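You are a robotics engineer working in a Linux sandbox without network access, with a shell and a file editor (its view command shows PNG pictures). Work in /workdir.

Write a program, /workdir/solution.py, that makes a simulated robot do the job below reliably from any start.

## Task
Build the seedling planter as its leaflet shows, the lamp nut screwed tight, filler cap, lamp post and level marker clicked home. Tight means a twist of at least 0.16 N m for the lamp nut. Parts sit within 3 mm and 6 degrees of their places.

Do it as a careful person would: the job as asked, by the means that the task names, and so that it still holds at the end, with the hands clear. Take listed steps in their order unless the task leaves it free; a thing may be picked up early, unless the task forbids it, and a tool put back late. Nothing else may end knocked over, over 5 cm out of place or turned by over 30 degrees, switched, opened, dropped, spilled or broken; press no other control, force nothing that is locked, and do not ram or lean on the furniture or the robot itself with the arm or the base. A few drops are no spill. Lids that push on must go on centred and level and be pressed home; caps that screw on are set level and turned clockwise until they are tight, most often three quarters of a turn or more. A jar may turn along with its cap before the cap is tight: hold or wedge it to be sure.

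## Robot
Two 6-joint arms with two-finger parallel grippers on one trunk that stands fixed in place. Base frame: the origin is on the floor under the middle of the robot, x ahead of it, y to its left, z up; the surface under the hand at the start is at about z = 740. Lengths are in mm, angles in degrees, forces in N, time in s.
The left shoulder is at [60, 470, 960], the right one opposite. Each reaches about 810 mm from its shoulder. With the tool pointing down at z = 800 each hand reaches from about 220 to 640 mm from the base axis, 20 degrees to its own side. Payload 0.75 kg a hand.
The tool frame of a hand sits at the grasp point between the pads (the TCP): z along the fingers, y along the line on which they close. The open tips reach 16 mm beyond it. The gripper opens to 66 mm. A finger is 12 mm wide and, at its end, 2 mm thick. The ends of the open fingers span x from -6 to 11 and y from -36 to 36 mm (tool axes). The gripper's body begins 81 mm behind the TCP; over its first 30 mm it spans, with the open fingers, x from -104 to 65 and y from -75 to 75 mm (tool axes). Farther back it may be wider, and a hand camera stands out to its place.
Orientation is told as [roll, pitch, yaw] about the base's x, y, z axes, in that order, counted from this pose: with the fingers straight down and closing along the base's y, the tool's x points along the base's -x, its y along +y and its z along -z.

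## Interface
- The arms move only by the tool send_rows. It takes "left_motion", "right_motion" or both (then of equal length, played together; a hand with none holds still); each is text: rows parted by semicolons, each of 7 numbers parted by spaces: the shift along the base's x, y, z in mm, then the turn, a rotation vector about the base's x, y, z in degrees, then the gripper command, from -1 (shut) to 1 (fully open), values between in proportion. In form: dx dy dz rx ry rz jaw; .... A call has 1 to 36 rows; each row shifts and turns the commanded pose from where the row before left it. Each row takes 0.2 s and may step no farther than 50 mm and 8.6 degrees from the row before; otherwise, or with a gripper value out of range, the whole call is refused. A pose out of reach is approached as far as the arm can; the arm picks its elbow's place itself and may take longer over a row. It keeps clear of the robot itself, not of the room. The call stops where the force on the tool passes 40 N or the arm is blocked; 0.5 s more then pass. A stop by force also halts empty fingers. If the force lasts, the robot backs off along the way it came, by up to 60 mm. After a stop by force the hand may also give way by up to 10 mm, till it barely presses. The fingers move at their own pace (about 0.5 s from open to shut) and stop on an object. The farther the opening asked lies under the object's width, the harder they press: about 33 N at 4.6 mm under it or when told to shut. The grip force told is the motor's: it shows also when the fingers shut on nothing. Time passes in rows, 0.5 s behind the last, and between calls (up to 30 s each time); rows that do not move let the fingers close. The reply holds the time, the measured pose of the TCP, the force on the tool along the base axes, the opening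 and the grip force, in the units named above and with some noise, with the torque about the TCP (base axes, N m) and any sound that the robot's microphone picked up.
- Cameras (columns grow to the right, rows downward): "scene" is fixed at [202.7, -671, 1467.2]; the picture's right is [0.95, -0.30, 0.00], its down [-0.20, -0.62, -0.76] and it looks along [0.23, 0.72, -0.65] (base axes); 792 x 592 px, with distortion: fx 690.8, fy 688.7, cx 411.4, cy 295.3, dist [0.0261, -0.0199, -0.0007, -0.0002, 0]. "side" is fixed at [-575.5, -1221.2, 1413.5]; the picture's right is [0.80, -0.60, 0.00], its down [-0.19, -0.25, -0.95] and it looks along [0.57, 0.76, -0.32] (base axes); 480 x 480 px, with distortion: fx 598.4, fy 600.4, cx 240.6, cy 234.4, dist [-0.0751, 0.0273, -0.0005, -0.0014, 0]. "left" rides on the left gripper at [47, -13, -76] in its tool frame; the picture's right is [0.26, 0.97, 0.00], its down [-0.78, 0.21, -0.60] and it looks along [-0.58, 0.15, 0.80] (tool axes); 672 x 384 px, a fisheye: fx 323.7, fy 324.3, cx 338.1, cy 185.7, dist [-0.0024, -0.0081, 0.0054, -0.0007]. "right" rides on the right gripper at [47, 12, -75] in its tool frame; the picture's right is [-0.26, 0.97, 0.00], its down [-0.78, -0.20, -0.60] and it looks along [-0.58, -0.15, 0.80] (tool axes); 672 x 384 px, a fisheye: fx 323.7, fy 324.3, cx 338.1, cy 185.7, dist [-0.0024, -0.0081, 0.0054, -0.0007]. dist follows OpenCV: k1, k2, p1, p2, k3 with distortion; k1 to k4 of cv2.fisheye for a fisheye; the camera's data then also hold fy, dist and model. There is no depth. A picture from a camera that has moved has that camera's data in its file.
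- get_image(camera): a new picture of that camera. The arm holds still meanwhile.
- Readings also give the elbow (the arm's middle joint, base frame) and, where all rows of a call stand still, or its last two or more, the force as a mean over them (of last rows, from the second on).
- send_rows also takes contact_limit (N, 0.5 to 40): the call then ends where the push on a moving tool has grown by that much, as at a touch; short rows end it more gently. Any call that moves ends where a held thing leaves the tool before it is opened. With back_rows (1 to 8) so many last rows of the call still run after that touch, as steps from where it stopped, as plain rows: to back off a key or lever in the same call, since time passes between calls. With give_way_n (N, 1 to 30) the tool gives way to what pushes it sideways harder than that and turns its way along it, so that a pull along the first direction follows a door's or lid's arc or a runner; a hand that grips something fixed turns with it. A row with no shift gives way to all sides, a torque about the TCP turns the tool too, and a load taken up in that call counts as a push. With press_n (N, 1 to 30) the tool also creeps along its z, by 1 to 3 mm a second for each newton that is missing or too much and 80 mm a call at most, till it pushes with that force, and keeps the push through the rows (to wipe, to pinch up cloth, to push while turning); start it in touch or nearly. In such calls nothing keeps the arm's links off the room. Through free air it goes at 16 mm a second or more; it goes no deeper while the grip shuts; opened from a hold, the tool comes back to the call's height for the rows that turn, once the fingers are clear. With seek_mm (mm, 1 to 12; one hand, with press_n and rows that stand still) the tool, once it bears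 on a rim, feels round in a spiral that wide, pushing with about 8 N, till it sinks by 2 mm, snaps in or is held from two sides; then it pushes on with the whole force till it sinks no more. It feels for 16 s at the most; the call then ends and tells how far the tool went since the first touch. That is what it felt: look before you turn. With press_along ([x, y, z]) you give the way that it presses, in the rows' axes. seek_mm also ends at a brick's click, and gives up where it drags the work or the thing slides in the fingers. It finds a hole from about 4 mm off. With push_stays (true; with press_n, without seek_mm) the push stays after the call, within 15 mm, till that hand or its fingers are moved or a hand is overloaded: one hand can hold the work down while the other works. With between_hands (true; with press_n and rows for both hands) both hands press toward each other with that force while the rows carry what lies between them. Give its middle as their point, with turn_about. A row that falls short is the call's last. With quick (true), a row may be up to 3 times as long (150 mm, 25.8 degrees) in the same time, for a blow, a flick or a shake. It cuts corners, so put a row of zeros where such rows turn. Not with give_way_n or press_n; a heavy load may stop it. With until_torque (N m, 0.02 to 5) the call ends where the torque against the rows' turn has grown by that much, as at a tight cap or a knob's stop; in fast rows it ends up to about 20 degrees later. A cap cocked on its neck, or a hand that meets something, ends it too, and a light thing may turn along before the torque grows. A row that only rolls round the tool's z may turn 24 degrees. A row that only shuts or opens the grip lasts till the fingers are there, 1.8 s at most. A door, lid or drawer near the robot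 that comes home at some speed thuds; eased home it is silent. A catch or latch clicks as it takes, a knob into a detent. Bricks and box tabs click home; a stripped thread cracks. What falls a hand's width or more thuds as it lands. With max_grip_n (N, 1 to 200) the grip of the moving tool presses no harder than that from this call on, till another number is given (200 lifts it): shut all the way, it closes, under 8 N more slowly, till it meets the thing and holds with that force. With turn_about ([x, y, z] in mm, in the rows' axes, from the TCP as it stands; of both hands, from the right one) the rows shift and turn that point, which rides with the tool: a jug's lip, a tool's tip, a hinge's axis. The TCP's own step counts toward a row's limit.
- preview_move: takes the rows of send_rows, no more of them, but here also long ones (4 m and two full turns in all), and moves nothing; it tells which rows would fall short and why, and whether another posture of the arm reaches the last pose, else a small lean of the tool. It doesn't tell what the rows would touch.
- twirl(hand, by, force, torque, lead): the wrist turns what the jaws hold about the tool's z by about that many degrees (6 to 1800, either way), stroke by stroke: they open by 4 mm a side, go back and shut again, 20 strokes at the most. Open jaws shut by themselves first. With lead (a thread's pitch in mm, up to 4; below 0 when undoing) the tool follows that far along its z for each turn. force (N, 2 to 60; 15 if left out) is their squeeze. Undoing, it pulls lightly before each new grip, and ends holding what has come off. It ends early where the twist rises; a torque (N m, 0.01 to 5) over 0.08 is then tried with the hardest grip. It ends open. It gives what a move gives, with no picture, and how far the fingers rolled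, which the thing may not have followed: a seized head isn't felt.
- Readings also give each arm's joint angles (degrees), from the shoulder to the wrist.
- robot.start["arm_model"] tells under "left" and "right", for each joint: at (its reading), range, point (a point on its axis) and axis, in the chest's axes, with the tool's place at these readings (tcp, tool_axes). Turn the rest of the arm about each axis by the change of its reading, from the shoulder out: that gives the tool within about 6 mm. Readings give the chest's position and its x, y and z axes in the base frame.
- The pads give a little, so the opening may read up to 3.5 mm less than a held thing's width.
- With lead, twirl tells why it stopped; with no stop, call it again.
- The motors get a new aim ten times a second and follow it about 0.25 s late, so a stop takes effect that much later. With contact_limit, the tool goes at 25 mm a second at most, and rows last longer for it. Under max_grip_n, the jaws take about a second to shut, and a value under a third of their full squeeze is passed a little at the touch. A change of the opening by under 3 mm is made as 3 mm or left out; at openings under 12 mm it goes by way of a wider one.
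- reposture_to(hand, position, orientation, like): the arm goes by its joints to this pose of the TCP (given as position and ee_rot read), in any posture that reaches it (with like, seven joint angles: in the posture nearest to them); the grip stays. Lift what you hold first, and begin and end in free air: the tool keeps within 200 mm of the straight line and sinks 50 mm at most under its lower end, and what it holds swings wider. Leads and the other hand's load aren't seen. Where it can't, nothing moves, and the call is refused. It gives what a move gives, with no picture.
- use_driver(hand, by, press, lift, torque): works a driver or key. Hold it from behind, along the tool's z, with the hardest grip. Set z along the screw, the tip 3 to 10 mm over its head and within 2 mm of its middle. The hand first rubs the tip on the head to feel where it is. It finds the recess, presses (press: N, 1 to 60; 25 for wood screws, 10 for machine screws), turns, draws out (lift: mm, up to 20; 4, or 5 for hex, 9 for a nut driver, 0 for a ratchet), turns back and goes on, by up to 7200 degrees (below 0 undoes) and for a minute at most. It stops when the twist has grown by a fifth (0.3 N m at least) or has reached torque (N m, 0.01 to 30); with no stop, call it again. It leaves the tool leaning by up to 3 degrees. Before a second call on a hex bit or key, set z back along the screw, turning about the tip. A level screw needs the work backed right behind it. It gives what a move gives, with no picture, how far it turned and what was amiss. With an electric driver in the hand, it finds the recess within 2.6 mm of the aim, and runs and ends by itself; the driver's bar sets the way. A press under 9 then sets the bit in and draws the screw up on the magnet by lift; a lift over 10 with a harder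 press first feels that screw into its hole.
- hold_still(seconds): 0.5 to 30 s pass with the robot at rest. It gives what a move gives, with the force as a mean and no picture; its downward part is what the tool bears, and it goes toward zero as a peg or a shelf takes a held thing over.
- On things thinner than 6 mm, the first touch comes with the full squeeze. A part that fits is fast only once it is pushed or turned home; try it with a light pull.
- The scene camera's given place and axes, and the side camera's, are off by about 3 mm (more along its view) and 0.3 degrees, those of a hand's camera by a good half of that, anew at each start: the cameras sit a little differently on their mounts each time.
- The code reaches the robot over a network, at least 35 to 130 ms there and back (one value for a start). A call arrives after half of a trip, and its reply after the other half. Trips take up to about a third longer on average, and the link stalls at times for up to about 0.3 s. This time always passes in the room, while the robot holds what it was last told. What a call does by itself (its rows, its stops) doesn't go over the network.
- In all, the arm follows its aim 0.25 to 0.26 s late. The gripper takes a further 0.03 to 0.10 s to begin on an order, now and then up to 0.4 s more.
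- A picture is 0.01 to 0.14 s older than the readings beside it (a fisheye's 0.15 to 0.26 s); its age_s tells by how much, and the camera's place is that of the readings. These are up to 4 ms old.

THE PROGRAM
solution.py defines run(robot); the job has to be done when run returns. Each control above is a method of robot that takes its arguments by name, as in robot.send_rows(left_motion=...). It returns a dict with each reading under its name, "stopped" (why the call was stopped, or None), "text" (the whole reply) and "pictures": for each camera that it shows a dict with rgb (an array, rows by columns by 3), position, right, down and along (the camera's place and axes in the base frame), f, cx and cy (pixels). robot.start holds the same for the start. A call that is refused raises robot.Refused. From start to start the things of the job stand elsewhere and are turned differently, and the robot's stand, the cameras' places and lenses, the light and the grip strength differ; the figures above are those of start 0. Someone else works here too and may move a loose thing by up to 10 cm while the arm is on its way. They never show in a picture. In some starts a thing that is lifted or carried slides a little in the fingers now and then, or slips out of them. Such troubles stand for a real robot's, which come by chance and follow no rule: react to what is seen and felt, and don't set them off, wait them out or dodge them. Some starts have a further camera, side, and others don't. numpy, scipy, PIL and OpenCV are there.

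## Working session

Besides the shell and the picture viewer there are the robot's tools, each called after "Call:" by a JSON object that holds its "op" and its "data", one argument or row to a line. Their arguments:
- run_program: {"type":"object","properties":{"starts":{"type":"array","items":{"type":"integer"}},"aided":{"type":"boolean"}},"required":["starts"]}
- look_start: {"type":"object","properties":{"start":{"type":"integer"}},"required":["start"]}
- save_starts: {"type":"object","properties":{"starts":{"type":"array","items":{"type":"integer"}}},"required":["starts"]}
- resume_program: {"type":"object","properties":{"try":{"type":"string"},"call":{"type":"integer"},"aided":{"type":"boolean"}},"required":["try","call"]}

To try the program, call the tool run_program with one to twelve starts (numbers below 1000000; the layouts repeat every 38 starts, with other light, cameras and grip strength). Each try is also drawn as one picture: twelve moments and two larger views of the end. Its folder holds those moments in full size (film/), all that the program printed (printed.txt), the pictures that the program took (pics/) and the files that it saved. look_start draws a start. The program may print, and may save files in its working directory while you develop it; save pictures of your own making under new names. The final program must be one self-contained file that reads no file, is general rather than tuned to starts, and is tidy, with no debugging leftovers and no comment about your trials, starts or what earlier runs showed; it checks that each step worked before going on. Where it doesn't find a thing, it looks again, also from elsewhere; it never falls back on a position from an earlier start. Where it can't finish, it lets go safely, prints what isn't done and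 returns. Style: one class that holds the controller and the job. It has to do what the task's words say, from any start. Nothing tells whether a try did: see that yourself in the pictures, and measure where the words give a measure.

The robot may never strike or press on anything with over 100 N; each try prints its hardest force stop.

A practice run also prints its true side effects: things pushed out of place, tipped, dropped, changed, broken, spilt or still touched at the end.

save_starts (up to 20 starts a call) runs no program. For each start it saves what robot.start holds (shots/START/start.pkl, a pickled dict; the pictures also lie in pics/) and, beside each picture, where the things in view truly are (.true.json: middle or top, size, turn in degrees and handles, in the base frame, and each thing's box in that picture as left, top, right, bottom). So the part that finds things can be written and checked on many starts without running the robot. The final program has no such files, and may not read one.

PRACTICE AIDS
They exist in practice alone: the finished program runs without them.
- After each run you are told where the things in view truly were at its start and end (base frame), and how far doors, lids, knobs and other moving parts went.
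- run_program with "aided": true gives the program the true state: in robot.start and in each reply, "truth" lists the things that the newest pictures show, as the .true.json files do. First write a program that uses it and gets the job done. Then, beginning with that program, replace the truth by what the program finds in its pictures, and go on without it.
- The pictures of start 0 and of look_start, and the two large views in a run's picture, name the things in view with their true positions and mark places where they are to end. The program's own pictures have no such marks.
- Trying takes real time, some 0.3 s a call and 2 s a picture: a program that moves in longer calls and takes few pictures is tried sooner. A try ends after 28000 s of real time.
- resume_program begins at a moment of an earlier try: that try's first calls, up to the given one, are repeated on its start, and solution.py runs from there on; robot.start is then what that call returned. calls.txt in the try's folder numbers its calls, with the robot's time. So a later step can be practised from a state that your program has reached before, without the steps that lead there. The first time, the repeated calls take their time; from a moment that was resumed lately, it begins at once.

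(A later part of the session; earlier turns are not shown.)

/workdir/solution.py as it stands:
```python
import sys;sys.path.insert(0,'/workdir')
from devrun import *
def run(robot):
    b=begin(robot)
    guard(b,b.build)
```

```bash
cd /workdir && ls && wc -l src/*.py planter.py solution.py
```

```text
__pycache__
ba.py
build.sh
dbg.py
dev.py
dev_solution.py
devrun.py
geo.py
geo_old.py
kin.py
models.py
pics
planter.py
runs
shots
solution.py
src
src_bak1
start0
v
vis.py
   248 src/1_geo.py
   280 src/2_eye.py
   239 src/3_models.py
   396 src/4_class.py
   169 src/5_plan.py
   469 src/6_job.py
  1801 planter.py
     5 solution.py
  3607 total
```

```bash
cd /workdir && cat src/1_geo.py src/4_class.py
```

```text
"""Builds the seedling planter with two soft arms and their hand cameras.

Models of the parts are fitted to the edges in the hand cameras' pictures. One Kalman filter holds the
parts' poses and the errors of the arms' readings. The arms are driven in joint space, ahead of their
friction. Lengths are in mm; angles are in radians, but yaw and tilt are in degrees.
"""
import itertools
import math
from types import SimpleNamespace as Bag

import cv2
import numpy as np
from scipy.linalg import block_diag
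from scipy.spatial.transform import Rotation

TABLE = 740.0
DEGREE = math.pi / 180
UP = np.array([0.0, 0.0, 1.0])
QUADRANTS = np.array([(-1, -1), (-1, 1), (1, -1), (1, 1)])


# ---------------------------------------------------------------- poses

def skew(v):
    return np.array([[0, -v[2], v[1]], [v[2], 0, -v[0]], [-v[1], v[0], 0]])


def turn(v):
    """Rotation matrix of a rotation vector."""
    return cv2.Rodrigues(np.array(v, float))[0]


def frame(p=(0, 0, 0), R=None):
    T = np.eye(4)
    T[:3, 3] = p
    if R is not None:
        T[:3, :3] = R
    return T


def upright(x, y, z=TABLE, yaw=0.0):
    return frame((x, y, z), turn((0, 0, yaw * DEGREE)))


def nudge(v):
    """The pose of a shift and a rotation vector."""
    return frame(v[:3], turn(v[3:]))


def inverse(T):
    return frame(-T[:3, :3].T @ T[:3, 3], T[:3, :3].T)


def difference(A, B):
    """The nudge that leads from pose A to pose B, in A's axes."""
    T = inverse(A) @ B
    return np.r_[T[:3, 3], Rotation.from_matrix(T[:3, :3]).as_rotvec()]


def adjoint(T):
    """Carries a small nudge from T's frame to its parent's."""
    A = np.zeros((6, 6))
    A[:3, :3] = A[3:, 3:] = T[:3, :3]
    A[:3, 3:] = skew(T[:3, 3]) @ T[:3, :3]
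    return A


def apply(T, P):
    return np.asarray(P, float) @ T[:3, :3].T + T[:3, 3]


def norm(v):
    return np.linalg.norm(v, axis=-1)


def unit(v):
    return v / (norm(v)[..., None] + 1e-12)


def yaw_of(T):
    return math.atan2(T[1, 0], T[0, 0]) / DEGREE


def lean_of(T):
    """The angle between a pose's z and its parent's, in degrees."""
    return math.acos(np.clip(T[2, 2], -1, 1)) / DEGREE


def wrap(angle, period=360.0):
    return (angle + period / 2) % period - period / 2


def pointing(yaw, tilt):
    """The tool's orientation, its fingers swung from straight down toward yaw by tilt."""
    return frame(R=turn((0, 0, yaw * DEGREE)) @ turn((0, (180 - tilt) * DEGREE, 0)))


# ---------------------------------------------------------------- shapes

# Per colour: log brightness, log red/blue and log greenness, each against the table top; then their spreads.
COLOURS = ['table', 'white', 'black', 'brown', 'blue', 'red', 'green', 'clear', 'wood', 'steel']
TINTS = np.array([(-0.1, 0, 0), (0.25, 0.24, -0.015), (-1.15, 0.08, -0.01), (-0.8, 0.6, -0.01), (-0.4, -0.85, 0.07),
                  (-0.4, 1.25, -0.45), (-0.3, -0.03, 0.19), (-0.05, 0.11, 0.012), (-0.2, 0.9, 0.05),
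                  (-0.15, 0.08, -0.01)])
SPREADS = np.array([(0.3, 0.032, 0.018), (0.3, 0.05, 0.022), (0.35, 0.09, 0.05), (0.35, 0.15, 0.045), (0.35, 0.3, 0.08),
                    (0.4, 0.35, 0.2), (0.4, 0.08, 0.07), (0.25, 0.035, 0.02), (0.35, 0.2, 0.06), (0.3, 0.04, 0.02)])
STEEL = COLOURS.index('steel')
TO_TINT = np.array([(1 / 3, 1 / 3, 1 / 3), (1, 0, -1), (-0.5, 1, -0.5)], np.float32)


def lathe(colour, profile, at=(0, 0), core=(0, 0)):
    """A body, or with colour None a hollow: a rising profile of (radius, height, bevel) swept round a rectangle."""
    profile = np.array([(*row, 0)[:3] for row in profile], float)
    at, core = np.array(at, float), np.array(core, float)
    half = core + profile[:, 0].max()
    return Bag(colour=colour, profile=profile, at=at, core=core,
               lo=np.r_[at - half, profile[0, 1]], hi=np.r_[at + half, profile[-1, 1]])


def rod(colour, radius, z, at=(0, 0), bevel=0.0):
    return lathe(colour, [(radius, z[0]), (radius, z[1], bevel)], at)


def block(colour, half, z, at=(0, 0), bevel=0.0):
    corner = max(bevel, 0.2)
    return lathe(colour, [(corner, z[0], bevel), (corner, z[1], bevel)], at, np.subtract(half, corner))


def filled(parts, P):
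    """For each point the number (from 1) of the part that it lies in, else 0."""
    out = np.zeros(P.shape[:-1], int)
    x, y, z = P[..., 0], P[..., 1], P[..., 2]
    for i, part in enumerate(parts):
        lo, hi = part.lo, part.hi
        hit = (z > lo[2]) & (z < hi[2]) & (x > lo[0]) & (x < hi[0]) & (y > lo[1]) & (y < hi[1])
        off = np.maximum(abs(np.c_[x[hit], y[hit]] - part.at) - part.core, 0)
        hit[hit] = np.hypot(*off.T) < np.interp(z[hit], part.profile[:, 1], part.profile[:, 0])
        out[hit] = i + 1 if part.colour else 0
    return out


def distance(parts, P):
    """About how far each point lies outside the parts; hollows are open upward."""
    out = np.full(len(P), np.inf)
    for part in parts:
        off = abs(P[:, :2] - part.at) - part.core
        side = np.hypot(*np.maximum(off, 0).T) + np.minimum(off.max(1), 0) - part.profile[:, 0].max()
        below = part.lo[2] - P[:, 2]
        if part.colour:
            end = np.maximum(below, P[:, 2] - part.hi[2])
            out = np.minimum(out, np.hypot(np.maximum(side, 0), np.maximum(end, 0)) + np.clip(side, end, None).clip(None, 0))
        else:
            out = np.maximum(out, -np.maximum(side, below))
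    return out


def ring(part, radius):
    """Points round a part at that radius from its core, and their outward directions."""
    t = np.linspace(0, 2 * np.pi, int(np.clip(radius * 4.5, 20, 44)) * (radius > 2.5), endpoint=False) + 0.05
    out = [np.c_[np.cos(t), np.sin(t)]]
    points = [np.sign(out[0]) * part.core]
    for a, b in ((0, 1), (1, 0)):
        n = int(min(part.core[b] / 1.2, 12 + part.core[b] / 5))
        along = np.outer((np.arange(n) * 2 + 1 - n) / max(n, 1), np.eye(2)[b] * part.core)
        for side in (-1, 1):
            out.append(np.tile(np.eye(2)[a] * side, (n, 1)))
            points.append(out[-1] * part.core + along)
    out = np.vstack(out)
    return part.at + np.vstack(points) + radius * out, out


def shape(*parts, bulk=()):
    """A thing's model: its parts, those of their edges that lie on its surface, and their flanks; bulk is only kept clear of."""
    edges, flanks = [], []
    for i, part in enumerate(parts):
        rz = part.profile[:, :2]
        steps = np.diff(np.vstack([[-1, rz[0, 1]], rz, [-1, rz[-1, 1]]]), axis=0)
        faces = unit(np.c_[steps[:, 1], -steps[:, 0]])
        for k, (radius, z, bevel) in enumerate(part.profile):
            P, out = ring(part, radius)
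            one = np.ones((len(P), 1))
            if faces[k] @ faces[k + 1] < 0.9:
                edges.append(np.c_[P, z * one, out * faces[k, 0], one * faces[k, 1],
                                   out * faces[k + 1, 0], one * faces[k + 1, 1], bevel * one])
            if k and part.colour and steps[k, 1] > 4:
                free = rz[k - 1, 1] + part.profile[k - 1, 2], z - bevel
                n = int(min((free[1] - free[0]) / 2.2, 30)) + 1
                for height in np.linspace(*free, 2 * n + 1)[1::2]:
                    for corner in np.unique(QUADRANTS * np.sign(part.core), axis=0):
                        flanks.append([*(part.at + corner * part.core), np.interp(height, rz[:, 1], rz[:, 0]), height,
                                       *faces[k], *corner, i])
    E = np.vstack(edges)
    around = QUADRANTS[:, :1] * E[:, None, 3:6] + QUADRANTS[:, 1:] * E[:, None, 6:9]
    inside = filled(parts, E[:, None, :3] + 0.3 * around)
    colours = np.array([0] + [COLOURS.index(p.colour or 'table') for p in parts])
    count = (inside > 0).sum(1)
    seam = (count == 3) & np.array([len(set(c)) > 2 for c in colours[inside]])
    keep = (count == 1) | seam
    E, inside, seam = E[keep], inside[keep], seam[keep]
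    signs = np.where(seam[:, None], QUADRANTS[inside.argmin(1)], -QUADRANTS[inside.argmax(1)])
    lo, hi = np.min([p.lo for p in parts], 0), np.max([p.hi for p in parts], 0)
    return Bag(parts=parts, solids=(*parts, *bulk), colours=colours, lo=lo, hi=hi, middle=(lo + hi) / 2, size=norm(hi - lo) / 2,
               P=E[:, :3], n1=E[:, 3:6] * signs[:, :1], n2=E[:, 6:9] * signs[:, 1:], bevel=E[:, 9] * ~seam, seam=seam,
               part=inside.max(1), flanks=np.tile(flanks, (2, 1)))


def obstacle(model, pose):
    return model, inverse(pose), apply(pose, model.middle)


def contour(model, eye):
    """The model's edges as seen from eye (in its own frame), hidden ones included."""
    view = unit(eye - model.P)
    a, b = (model.n1 * view).sum(1), (model.n2 * view).sum(1)
    outline = (a * b < 0) & ~model.seam
    across = unit(np.cross(np.cross(model.n1, model.n2), view))
    middle = unit(model.n1 + model.n2)
    across *= np.where((across * middle).sum(1) < 0, -1, 1)[:, None]
    bulge = np.where(outline[:, None], across, middle)
    P = model.P + model.bevel[:, None] * (bulge - model.n1 - model.n2)
    x, y, r, z, nr, nz, cx, cy, part = model.flanks.T
    cos = (r + nz / nr * (z - eye[2])) / (np.hypot(eye[0] - x, eye[1] - y) + 1e-6)
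    t = np.arctan2(eye[1] - y, eye[0] - x) + np.arccos(np.clip(cos, -1, 1)) * np.repeat([-1, 1], len(x) // 2)
    c, s = np.cos(t), np.sin(t)
    normal = np.c_[nr * c, nr * s, nz]
    crease = (np.minimum(a, b) > 0.06) & (model.bevel < 1.6)
    return Bag(P=np.vstack([P, np.c_[x + r * c, y + r * s, z]]), across=np.vstack([across, normal]),
               lift=np.vstack([0.6 * bulge + 0.5 * model.bevel[:, None] * middle, 0.6 * normal]),
               outline=np.r_[outline, np.ones(len(x), bool)], part=np.r_[model.part, part.astype(int) + 1],
               seen=np.r_[outline | crease, (abs(cos) < 0.97) & (c * cx >= 0) & (s * cy >= 0)])


def pierced(model, A, B):
    """For the lines from the points A to B: the first part of the model that each meets (from 1), else 0."""
    d = B - A + 1e-9
    t0, t1 = (model.lo - A) / d, (model.hi - A) / d
    near = np.clip(np.minimum(t0, t1).max(1), 0, 1)
    far = np.clip(np.maximum(t0, t1).min(1), 0, 1)
    hit = np.flatnonzero(far > near)
    out = np.zeros(len(A), int)
    if len(hit):
        n = int(np.clip(model.size, 20, 56))
        t = near[hit, None] + (far - near)[hit, None] * ((np.arange(n) + 0.5) / n) ** 1.3
        inside = filled(model.parts, A[hit, None] + t[..., None] * d[hit, None])
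        out[hit] = inside[np.arange(len(hit)), (inside > 0).argmax(1)]
    return out


class Trouble(Exception):
    """A step did not work."""


class Builder:
    """The controller and the job."""

    def __init__(self, robot):
        self.robot = robot
        self.x, self.P = np.zeros(0), np.zeros((0, 0))
        self.hands = [self.new_hand(name) for name in MOUNTS]
        self.things = [self.new_thing(name, kind) for name, kind in KINDS.items() for _ in range(kind.count)]
        self.fixtures = list(SURROUNDINGS)
        self.floor, self.snaps, self.workplace, self.jostled = 960, 0, None, False
        self.read(robot.start)
        for hand in self.hands:
            self.reckon_aim(hand)
            hand.looked = hand.q

    def new_hand(self, name):
        """An arm's state. Its errors are: joint offsets, their sag under weight, the base's shift, and a local rest."""
        start = self.robot.start
        points = np.add(start['arm_model'][name]['point'], start['chest position'])
        errors = np.r_[np.array([0.5, 1, 1, 1.5, 3, 2.5]) * DEGREE, np.array([0, 0.06, 0.06, 0.3, 0.3, 0]) * DEGREE,
                       7, 5, 4, LOCAL_ERROR]
        return Bag(name=name, shoulder=np.r_[points[0, :2], points[1, 2]], slot=self.new_states(errors),
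                   mount=MOUNTS[name], tables=[], opening=66.0, held=None, holds=[], out=True, stopped=None, side=np.zeros(6),
                   lag=np.r_[-300 * COMPLIANCE, FRICTION, np.zeros(13)],
                   lag_doubt=np.diag(np.r_[120 * COMPLIANCE, 0.3 * FRICTION, LOCAL_LAG, np.zeros(7)] ** 2))

    def new_thing(self, name, kind):
        """A thing's state. It is at base in its parent's frame; on the table it has no parent, and one of its rests."""
        return Bag(name=name, kind=kind, model=kind.model, slot=self.new_states(np.zeros(6)), parent=None, base=None,
                   rest=STANDING, known=False, lost=False, seen=False, done=False, number=None)

    def all(self, name):
        return [thing for thing in self.things if thing.name == name]

    def the(self, name):
        return self.all(name)[0]

    # ------------------------------------------------------------ driving

    def read(self, reply):
        self.snaps += 'snap' in (reply.get('heard') or '')
        for hand in self.hands:
            R = Rotation.from_euler('xyz', reply[hand.name + '_ee_rot'], degrees=True).as_matrix() * [-1, 1, -1]
            hand.q = backward(hand.shoulder, frame(reply[hand.name + '_position'], R))
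            hand.gap = reply[hand.name + '_finger_gap']
            hand.twist = -R[:, 2] @ reply[hand.name + '_ft_torque']

    def lag_terms(self, hand, q, side):
        """What the joints trail their aims by, term by term: the arm's weight, friction, a local rest, and the load."""
        tool, points, axes = forward(hand.shoulder, q)
        load = COMPLIANCE * torques(points, axes, tool[:3, 3], UP)
        return np.c_[np.diag(weight_on_joints(hand.shoulder, q)), np.diag(side), np.eye(6), load, np.zeros((6, 6))]

    def aim_for(self, hand, q, side):
        return q + self.lag_terms(hand, q, side) @ hand.lag

    def reckon_aim(self, hand):
        """Takes the commanded pose from the readings, as is needed whenever the robot itself has set it."""
        hand.aim = forward(hand.shoulder, self.aim_for(hand, hand.q, np.zeros(6)))[0]
        hand.lag_doubt[19:] = hand.lag_doubt[:, 19:] = 0
        hand.lag_doubt[19:, 19:] = np.diag(np.repeat([7, 0.8 * DEGREE], 3) ** 2)

    def note_load(self, hand, weight):
        hand.lag[18] = weight
        hand.lag_doubt[18] = hand.lag_doubt[:, 18] = 0
        hand.lag_doubt[18, 18] = (weight / 2) ** 2

    def learn_lag(self, hand, moved, way):
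        """Refines the lag's terms, and the commanded pose, by where the moved joints have come to rest."""
        kept = np.ones(25)
        kept[12:18] = math.exp(-way / 0.3 - 0.02)
        hand.lag *= kept
        hand.lag_doubt *= np.outer(kept, kept)
        hand.lag_doubt[6:18, 6:18] += np.diag(np.r_[0.06 * FRICTION, LOCAL_LAG] ** 2) * (1 - kept[12] ** 2)
        tool, points, axes = forward(hand.shoulder, hand.q)
        by_pose = np.linalg.inv(np.c_[np.cross(axes, tool[:3, 3] - points), axes @ tool[:3, :3]].T)[moved]
        H = np.c_[self.lag_terms(hand, hand.q, hand.side)[moved, :19], -by_pose]
        noise = by_pose @ np.diag(np.repeat([0.2, 0.15 * DEGREE], 3) ** 2) @ by_pose.T + np.eye(len(H)) * (0.02 * DEGREE) ** 2
        surprise = (backward(hand.shoulder, hand.aim) - self.aim_for(hand, hand.q, hand.side))[moved]
        spread = H @ hand.lag_doubt @ H.T + noise
        # A joint that rests far from where it should has stuck or met something, and counts for little.
< truncated lines 334-364 >
...gap that the held thing has slipped out, or has slid down and hangs by its thinner top."""
        thing, top = hand.held, hand.held.model.parts[-1]
        pinched = apply(inverse(thing.base @ nudge(self.x[thing.slot])), PINCH)[2]
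        if hand.gap < 2:
            hand.held = None
            self.note_load(hand, 0)
            self.lose(thing)
            raise Trouble('the %s slipped out' % thing.name)
        if hand.gap < top.hi[0] - top.lo[0] and pinched < top.lo[2]:
            slide = frame((pinched - (top.lo[2] + top.hi[2]) / 2) * UP)
            self.put(thing, hand, thing.base @ nudge(self.x[thing.slot]) @ slide, [3, 0.3, 3, 0.5, 1.5, 0.5])
            hand.holds = []

    def drive(self, hand, path, free=True):
        """Moves along a path of joint angles, a row each, with each joint's aim ahead of it by its lag."""
        start, at, aims = hand.q, hand.q, []
        for q in path:
            moves = abs(q - at) > 0.025 * DEGREE
            side = np.where(moves, np.sign(q - at), hand.side)
            if not aims and (side != hand.side).any():
                aims.append(self.aim_for(hand, at, side))
            hand.side, at = side, np.where(moves, q, at)
            aims.append(self.aim_for(hand, at, side))
        whole = self.send(hand, aims + aims[-1:])
        if free and (hand.stopped or norm(difference(*(forward(hand.shoulder, q)[0] for q in (hand.q, at)))[:3]) > 35):
            raise Trouble('the %s hand was held up' % hand.name)
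        if whole and free and (at != start).any():
            self.learn_lag(hand, at != start, norm(at - start))
        return whole

    def glide(self, hand, goal, step=12.0, free=True):
        """Moves the tool straight to a true pose, step mm a row, and slower at the end."""
        start = self.pose(hand)
        way = difference(start, goal)
        n = int(max(norm(way[:3]), 150 * norm(way[3:])) / step) + 1
        shares = np.r_[np.arange(1, n) / n, 1 - 0.3 / n, 1] if n > 1 else [1]
        return self.drive(hand, [self.joints(hand, start @ nudge(way * share)) for share in shares], free)

    def settle(self, hand, goal, point, tolerance):
        """Brings the tool to a true pose until its point is within tolerance, sideways, of where it should be."""
        for _ in range(4):
            here = self.pose(hand)
            miss = apply(goal, point) - apply(here, point)
            if norm(miss * [1, 1, 0.3]) < tolerance and norm(difference(here, goal)[3:]) < (0.3 + tolerance) * DEGREE:
                break
            self.glide(hand, goal)

    def roll(self, hand, angle, **options):
        """Rolls the tool to that angle of its last joint; the other joints are aimed at the middle of their friction."""
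        if hand.side[:5].any():
            hand.side = np.zeros(6)
            self.send(hand, [self.aim_for(hand, hand.q, hand.side)])
        aim = backward(hand.shoulder, hand.aim)
        aims = np.linspace(aim, np.r_[aim[:5], angle], int(abs(angle - aim[5]) / (20 * DEGREE)) + 2)
        self.send(hand, [*aims[1:], aims[-1]], 24, **options)

    def grip(self, hand, opening, squeeze=200):
        hand.opening = opening
        self.send(hand, [backward(hand.shoulder, hand.aim)] * 3, max_grip_n=squeeze)

    # ------------------------------------------------------------ where things are

    def new_states(self, spreads):
        n = len(self.x)
        self.x, self.P = np.r_[self.x, 0 * spreads], block_diag(self.P, np.diag(spreads ** 2))
        return slice(n, len(self.x))

    def locate(self, node):
        """The true pose of a hand or thing, and how the filter's states nudge it in the base frame."""
        if node is None:
            return np.eye(4), np.zeros((6, len(self.x)))
        x = self.x[node.slot]
        if hasattr(node, 'shoulder'):
            sag = weight_on_joints(node.shoulder, node.q)
            T, points, axes = forward(self.shoulder(node), node.q + x[:6] + sag * x[6:12])
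            T, twists = T @ nudge(x[15:]), np.c_[np.cross(points, axes), axes].T
            J = np.zeros((6, len(self.x)))
            J[:, node.slot] = np.c_[twists, twists * sag, np.eye(6, 3), adjoint(T)]
        else:
            T, J = self.locate(node.parent)
            T = T @ node.base @ nudge(x)
            J[:, node.slot] += adjoint(T)
        return T, J

    def pose(self, node):
        return self.locate(node)[0]

    def shoulder(self, hand):
        """Where an arm's shoulder truly is."""
        return hand.shoulder + self.x[hand.slot][12:15]

    def joints(self, hand, tool):
        """The readings at which the tool truly has this pose."""
        x = self.x[hand.slot]
        q = backward(self.shoulder(hand), tool @ inverse(nudge(x[15:]))) - x[:6]
        return q - weight_on_joints(hand.shoulder, q) * x[6:12]

    def put(self, thing, parent, base, spreads, rest=STANDING):
        """Notes that a thing is at base in its parent's frame, to within spreads (mm, degrees)."""
        thing.parent, thing.base, thing.rest, thing.known = parent, base, rest, True
        thing.model = thing.kind.standing if parent is None and rest is STANDING else thing.kind.model
        self.x[thing.slot] = self.P[thing.slot] = self.P[:, thing.slot] = 0
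        self.loosen(thing, spreads)

    def ground(self, thing, pose):
        """How high above the table a lost thing would rest at a place: there it may be in the trough or on the deck."""
        trough, deck = self.the('trough'), self.the('deck')
        if not thing.lost or thing.model.size > 100 or (abs(difference(self.pose(trough), pose)[:2]) > (145, 60)).any():
            return 0
        return 66.5 if deck.done else 6

    def put_on_table(self, thing, pose, rest, shift, yaw):
        """Notes that a thing rests below pose, to within a shift and a yaw. Above the table it may lean on something."""
        place = pose @ inverse(rest)
        level, turns = self.ground(thing, place), thing.kind.fold < 24 or lean_of(rest) > 1
        self.put(thing, None, upright(*place[:2, 3], TABLE + level, yaw_of(place)) @ rest,
                 [shift, shift, *((4, 8, 8) if level else (0.3, 0.1, 0.1)), yaw * turns], rest)

    def lose(self, thing):
        """Notes that a thing has gone from where it was put, and may have fallen over."""
        thing.lost = True
        self.put_on_table(thing, self.pose(thing), thing.kind.parked, 20, 0)
        thing.known = False

    def loosen(self, thing, spreads):
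        """Adds doubt to a thing's pose: in its upright axes, but for a held thing in the tool's, about the pinch."""
        about = inverse(thing.base) @ frame(PINCH) if hasattr(thing.parent, 'shoulder') else inverse(thing.rest)
        A = adjoint(about) * np.array(spreads) * [1, 1, 1, DEGREE, DEGREE, DEGREE]
        self.P[thing.slot, thing.slot] += A @ A.T

    def relative(self, hand, thing):
        """A thing's pose in a hand camera's frame, and how the filter's states nudge it."""
        (tool, by_hand), (T, by_thing) = self.locate(hand), self.locate(thing)
        return inverse(tool @ hand.mount) @ T, adjoint(inverse(T)) @ (by_thing - by_hand)

    def absorb(self, hand, thing, found):
        """Updates the filter with a fit."""
        centred = adjoint(frame(thing.model.middle))
        floor = centred @ np.diag(FIT_ERROR ** 2) @ centred.T
        prior = self.x
        for _ in range(3):
            pose, J = self.relative(hand, thing)
            gain = self.P @ J.T @ np.linalg.inv(np.eye(6) + found.weights @ (J @ self.P @ J.T + floor))
            self.x = prior + gain @ (found.pull + found.weights @ (difference(pose, found.pose) + J @ (self.x - prior)))
        self.P = self.P - gain @ found.weights @ J @ self.P
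        self.P = (self.P + self.P.T) / 2

    # ------------------------------------------------------------ looking

    def photograph(self, hand):
        data = self.robot.get_image(camera=hand.name)['pictures'][hand.name]
        pic = picture(data, hand.mount, hand.gap)
        usual = np.median(hand.tables, 0) if hand.tables else np.array([4.8, -0.32, 0.03])
        table = table_colour(pic, usual, 0.05 if hand.tables else 0.22)
        if table is not None:
            hand.tables.append(table)
            usual = np.r_[table[0], np.median(hand.tables, 0)[1:]]
        develop(pic, usual)
        return pic

    def match(self, pic, hand, thing):
        """Fits a thing's model to a picture, from where the filter expects it."""
        pose, J = self.relative(hand, thing)
        middle = apply(pose, thing.model.middle)
        if norm(middle) > 520 + thing.model.size or middle[2] < -thing.model.size:
            return None
        others = []
        for other in self.things:
            if other.known and other is not thing:
                place = self.relative(hand, other)[0]
                there = apply(place, other.model.middle)
                if norm(unit(there) - unit(middle)) < other.model.size / norm(there) + thing.model.size / norm(middle):
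                    others.append((other.model, place))
        return fit(pic, thing.model, pose, J @ self.P @ J.T, others)

    def refit(self, pic, hand, thing, spreads, swings=(0,)):
        """Fits a thing where it should be, or else wherever within spreads it is plainly seen to have slid or swung to."""
        base, best = thing.base, (self.match(pic, hand, thing), thing.base, self.P.copy())
        self.loosen(thing, spreads)
        for swing in swings:
            score, hits = (best[0].score, best[0].support * best[0].count) if best[0] else (0, 0)
            if score > thing.kind.sure + 0.15 * (swing == 0):
                break
            thing.base = frame(PINCH, turn((0, swing * DEGREE, 0))) @ frame(-PINCH) @ base
            found = self.match(pic, hand, thing)
            if (found and found.score > max(0.9 * thing.kind.sure, score + 0.15) and found.contrast > 0.3 * thing.kind.sure
                    and found.support * found.count > max(15, 1.15 * hits)):
                best = found, thing.base, self.P
        found, thing.base, self.P = best
        if found and found.score > 0.15 + 0.3 * thing.kind.sure:
            self.absorb(hand, thing, found)
            thing.seen = True

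    def follow_held(self, pic, hand, thing):
        """A held thing is where it was in an earlier picture that shows it at the same pixels; else it is fitted anew."""
        now = grain(pic)
        for before, base in hand.holds:
            if unmoved(before, now):
                self.put(thing, hand, base, [0.3, 0.2, 0.4, 0.3, 0.5, 0.3])
                thing.seen = True
                return
        self.loosen(thing, [1, 0.2, 1.5, 0.4, 1.5, 0.4])
        self.refit(pic, hand, thing, [4, 0.5, 5, 1, 8, 1], (0, 20, -20, 40, -40))
        if thing.seen:
            shown = silhouette(pic, thing.model, self.relative(hand, thing)[0]) & pic.free
            hand.holds.append((now * shown[..., None], thing.base @ nudge(self.x[thing.slot])))

    def follow_lying(self, pic, hand, thing, wanted):
        """Fits a thing on the table; one that ought to show well and doesn't is no longer known."""
        self.loosen(thing, [0.3, 0.3, 0.02, 0.01, 0.01, 0.1])
        found = self.match(pic, hand, thing)
        if found is None:
            return
        plain_view = found.share > 0.8 and not wanted
        if found.score > (thing.kind.sure - 0.15 if plain_view else 0.25 + 0.35 * thing.kind.sure):
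            self.absorb(hand, thing, found)
            thing.seen = True
        elif found.score < 0.5 * thing.kind.sure and found.share > 0.5 and norm(found.pose[:3, 3]) < 380:
            thing.known = False

    def look(self, hand, *wanted):
        """Takes a picture, follows the wanted things and those on the table, and seeks the missing ones.

        Returns whether all wanted things were seen.
        """
        pic = self.photograph(hand)
        local = slice(hand.slot.stop - 6, hand.slot.stop)
        kept = math.exp(-norm(hand.q - hand.looked) / 0.5 - 0.02)
        hand.looked = hand.q
        self.x[local] *= kept
        self.P[local] *= kept
        self.P[:, local] *= kept
        self.P[local, local] += np.diag(LOCAL_ERROR ** 2) * (1 - kept ** 2)
        for thing in self.things:
            thing.seen = False
        for thing in wanted:
            if thing is hand.held:
                self.follow_held(pic, hand, thing)
            elif thing.parent:
                self.refit(pic, hand, thing, [3, 3, 5, 6, 6, 3 * (thing.kind.fold < 24)])
            elif thing.known:
                self.follow_lying(pic, hand, thing, True)
        for thing in self.things:
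            if thing.known and not thing.parent and all(thing is not other for other in wanted):
                self.follow_lying(pic, hand, thing, False)
        for thing in self.things:
            if not thing.known:
                self.discover(pic, hand, thing)
        return all(thing.seen for thing in wanted)

    def discover(self, pic, hand, thing):
        """Seeks a thing among the pixels that no known thing explains; one that was lost, in and on the trough too."""
        places = []
        for level in {0, self.ground(thing, self.pose(self.the('trough'))) if thing.lost else 0}:
            unknown = pic.free.copy()
            for other in self.things:
                if other.known and not (level and other.name in ('trough', 'deck')):
                    unknown &= ~silhouette(pic, other.model, self.relative(hand, other)[0])
            for rest in [STANDING, *thing.kind.rests * thing.lost]:
                fold = 1 if lean_of(rest) > 1 else thing.kind.fold
                model = thing.kind.standing if rest is STANDING else thing.kind.model
                yaws = [0] if fold == 24 else np.arange(0, 360 / fold, 22.5 if model.size < 60 else 6 if thing.lost else 12)
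                rests = [upright(0, 0, TABLE + level, yaw) @ rest for yaw in yaws]
                places += [(guess, rest) for guess in guesses(pic, self.pose(hand) @ hand.mount, model, rests, unknown)
                           if self.ground(thing, guess @ inverse(rest)) == level]
        self.try_places(pic, hand, thing, places)

    def try_places(self, pic, hand, thing, places, share=0.6):
        """Fits a thing from each of these (pose, rest) on the table, and takes the best fit that is sure and shows that share of it."""
        last, best = (thing.base, thing.rest, thing.model), None
        for pose, rest in places:
            self.put_on_table(thing, pose, rest, 8, 8)
            found = self.match(pic, hand, thing)
            if found and found.score > (best[0].score if best else thing.kind.sure) and found.share > share and found.count > 20:
                best = found, pose, rest
        thing.known, (thing.base, thing.rest, thing.model) = False, last
        if best:
            self.put_on_table(thing, *best[1:], 20, 15)
            self.absorb(hand, thing, best[0])
            thing.seen = True
```

```bash
cd /workdir && cat src/5_plan.py
```

```text
    # ------------------------------------------------------------ planning

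    def obstacles(self, *but):
        """All that stands about, but for these things."""
        return self.fixtures + [obstacle(t.model, self.pose(t)) for t in self.things
                                if t.base is not None and all(t is not b for b in but)]

    def clearance(self, balls, obstacles):
        """The least distance from these balls (base frame) to the obstacles, up to 30 mm."""
        P, radius, least = balls[:, :3], balls[:, 3], 30.0
        for model, to_model, middle in obstacles:
            near = norm(P - middle) - radius < model.size + least
            if near.any():
                least = min(least, (distance(model.solids, apply(to_model, P[near])) - radius[near]).min())
        return least

    def room(self, hand, tool, balls, obstacles):
        """How clear of the table and the obstacles the forearm and these balls (tool's frame) are."""
        points = forward(hand.shoulder, backward(hand.shoulder, tool))[1]
        balls = np.vstack([np.c_[apply(tool, balls[:, :3]), balls[:, 3]],
                           np.c_[np.linspace(points[2], points[3], 7), np.full(7, 45)]])
        return min(self.clearance(balls, obstacles), (balls[:, 2] - balls[:, 3]).min() - TABLE)

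    def strain(self, hand, *tools):
        """A cost for how near to its limits the arm is at these poses of the tool."""
        worst = 0
        for tool in tools:
            q = backward(self.shoulder(hand), tool) - self.x[hand.slot][:6]
            if (q < LIMITS[0]).any() or (q > LIMITS[1]).any():
                return np.inf
            q = q / DEGREE
            worst = max(worst, (max(-42 - q[2], 0) / 18) ** 2 + (max(32 - q[4], 0) / 15) ** 2 + (q[3] / 70) ** 2
                        + (max(abs(q[5]) - 150, 0) / 25) ** 2 + (max(q[1] - 58, 0) / 10) ** 2)
        return worst

    def grip_room(self, hand, tool, width, picking, obstacles):
        """How clear the hand is where it picks up or lets go a thing of that width, and on its way from there."""
        opening = min(width + (PICK_SPARE if picking else PLACE_SPARE), 66)
        balls = hand_balls(opening)
        balls[:, 3] -= 6 * (balls[:, 2] > 0)
        least = self.room(hand, tool, balls, obstacles)
        if least >= 1:
            wide = hand_balls(66 if picking else opening)
            least = min(least, self.room(hand, backed(tool, HOVER / 2), balls, obstacles),
                        *(self.room(hand, lifted(backed(tool, HOVER), rise), wide, obstacles) for rise in (0, 45, 90)))
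        return least

    def plan(self, thing, start, goal, how, ignored=None):
        """The best way to carry a thing from start to goal: its cost, the hand, the grasp and the thing's spin at the goal."""
        obstacles, turns, options = self.obstacles(thing, ignored), np.arange(0, 360, 360 // thing.kind.fold), []
        lifts = lifting(thing, start)
        for hand, (rank, (point, yaws, width)), tilt in itertools.product(self.hands, enumerate(thing.kind.grips), how.tilts):
            picks, places = {}, {}
            for yaw in yaws:
                tool, *later = (pose @ grasp(point, yaw, tilt, how.pinch) for pose in [start] + lifts)
                picks[yaw] = self.strain(hand, tool, backed(tool, HOVER), *later) + awkwardness(tool) / 3
            for yaw in np.unique(np.add.outer(yaws, turns) % 360):
                tool = goal @ grasp(point, yaw, tilt, how.pinch)
                places[yaw] = self.strain(hand, tool, lifted(tool, how.entry + STAGE)) + awkwardness(tool)
            for yaw, spin in itertools.product(yaws, turns):
                cost = picks[yaw] + places[(yaw + spin) % 360] + rank
                if cost < np.inf:
                    options.append((cost + abs(wrap(yaw_of(goal) + spin - yaw_of(start))) / 600,
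                                    hand, point, width, tilt, yaw, spin))
        best, rooms = Bag(cost=np.inf), {}
        for cost, hand, point, width, tilt, yaw, spin in sorted(options, key=lambda option: option[0]):
            if cost > best.cost:
                break
            for picking, pose, angle in ((True, start, yaw), (False, lifted(goal, thing.kind.drop), (yaw + spin) % 360)):
                key = picking, hand.name, point, width, tilt, angle
                if key not in rooms:
                    rooms[key] = self.grip_room(hand, pose @ grasp(point, angle, tilt, how.pinch), width, picking, obstacles)
                cost += np.inf if rooms[key] < 1 else (max(8 - rooms[key], 0) / 4) ** 2
            if cost < best.cost:
                best = Bag(cost=cost, hand=hand, grasp=grasp(point, yaw, tilt, how.pinch), spin=upright(0, 0, 0, spin),
                           width=width)
        return best

    def easiest_shift(self, thing, ignored=None):
        """The least that it costs to lift a thing and set it down again, and by which of the shifts."""
        for how in SHIFTS:
            cost = self.plan(thing, self.pose(thing), self.pose(thing), how, ignored).cost
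            if cost < np.inf:
                break
        return cost, how

    def free_seats(self, thing, rest, yaws, kept_clear=()):
        """Poses on the table, well apart from each other and from all else, for a thing to be set down at; the near first."""
        start, obstacles, given = self.pose(thing), self.obstacles(thing) + list(kept_clear), []
        for spot in sorted(PARKING_SPOTS, key=lambda spot: norm(spot - start[:2, 3]) + spot[0]):
            if all(norm(spot - other) > 45 for other in given):
                for seat in (upright(*spot, yaw=yaw) @ rest for yaw in yaws):
                    if self.clearance(points_of(thing.model, seat, 10), obstacles) >= 30:
                        given.append(spot)
                        yield seat

    def raised(self, hand, tool, height):
        """The tool's pose lifted to at least that height, and drawn in as far as the arm's reach asks."""
        tool = lifted(tool, max(height - tool[2, 3], 0))
        inward = unit((hand.shoulder - tool[:3, 3]) * [1, 1, 0])
        for _ in range(40 * (height > 0)):
            q = backward(self.shoulder(hand), tool) / DEGREE
            if q[2] > -58 and q[4] < 118:
                break
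            tool = frame(6 * inward) @ tool
        return tool

    def travel(self, hand, goal):
        """Takes the tool to a true pose, no higher than is needed to pass over what stands between."""
        for other in self.hands:
            if other is not hand and other.out:
                self.rest(other)
        hand.out = True
        start, obstacles, shoulder = self.pose(hand), self.obstacles(hand.held), self.shoulder(hand)
        balls = hand_balls(max(hand.opening, hand.gap))
        if hand.held:
            balls = np.vstack([balls, points_of(hand.held.model, inverse(start) @ self.pose(hand.held))])
        ends = [(tool[:3, 3], self.room(hand, tool, balls, obstacles)) for tool in (start, goal)]

        def lack(q):
            """By how much the hand has too little room; right above the ends it needs hardly more than it has there."""
            tool = forward(shoulder, q)[0]
            need = min(22, *(room - 1 + norm((tool[:3, 3] - end) * [0.5, 0.5, 0.1]) for end, room in ends))
            return max(need - self.room(hand, tool, balls, obstacles), 0)

        best = Bag(cost=np.inf, lack=np.inf)
        for height in [0, *np.arange(min(start[2, 3], goal[2, 3]) + 25, 1130, 25)]:
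            over = [self.raised(hand, tool, height) for tool in (start, goal)]
            up, down = ([backward(shoulder, tool) for tool in straight(*leg)] for leg in ((start, over[0]), (over[1], goal)))
            across = np.linspace(up[-1], down[0], int(abs(down[0] - up[-1]) @ [35, 35, 25, 10, 12, 8]) + 2)
            path, cost = np.vstack([up, across, down]), (over[0][2, 3] + over[1][2, 3]) / 100
            if cost > best.cost:
                break
            beyond = abs(path - path.clip(*LIMITS))
            if (beyond < beyond[[0, -1]].max(0) + 2 * DEGREE).all():
                lacks = [max(map(lack, leg)) for leg in (up, across, down)]
                if cost + sum(lacks) < best.cost:
                    best = Bag(cost=cost + sum(lacks), lack=max(lacks), path=path)
        if best.lack > 15:
            raise Trouble('no free way for the %s hand' % hand.name)
        errors = np.linspace(hand.q - best.path[0], self.joints(hand, goal) - best.path[-1], len(best.path))
        self.drive(hand, paced(hand.shoulder, best.path + errors))

    def rest(self, hand):
        """Takes a hand out of the other's way."""
        others_out = [other.out for other in self.hands]
        for other in self.hands:
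            other.out = False
        self.travel(hand, frame(hand.shoulder * [1, 0.9, 0] + [230, 0, 990]) @ pointing(0, 0))
        for other, out in zip(self.hands, others_out):
            other.out = out and other is not hand

    def view(self, hand, point, distance=300, avoid=()):
        """Takes a hand to where its camera sees a point well, from another side than the directions in avoid."""
        obstacles, balls, here, options = self.obstacles(hand.held), hand_balls(66), hand.q, []
        for yaw, tilt, far in itertools.product(range(-180, 180, 20), (-15, 0, 15, 30), (1, 1.2, 1.45)):
            tool = pointing(yaw, tilt)
            sight = tool[:3, :3] @ unit(np.array([-0.42 if hand.held is None else -0.25, 0, 1]))
            tool[:3, 3] = point - far * distance * sight - tool[:3, :3] @ hand.mount[:3, 3]
            cost = self.strain(hand, tool)
            if cost < np.inf:
                cost += 4 * (far - 1) + norm(backward(hand.shoulder, tool) - here) / 2 + (tilt / 40) ** 2
                options.append((cost + sum(4 * math.exp(-(norm(sight - s) / 0.35) ** 2) for s in avoid), tool, sight))
        for _, tool, sight in sorted(options, key=lambda option: option[0]):
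            if self.room(hand, tool, balls, obstacles) > 25 + 40 * bool(hand.held) and tool[2, 3] > self.floor:
                self.travel(hand, tool)
                return sight
        return None
```

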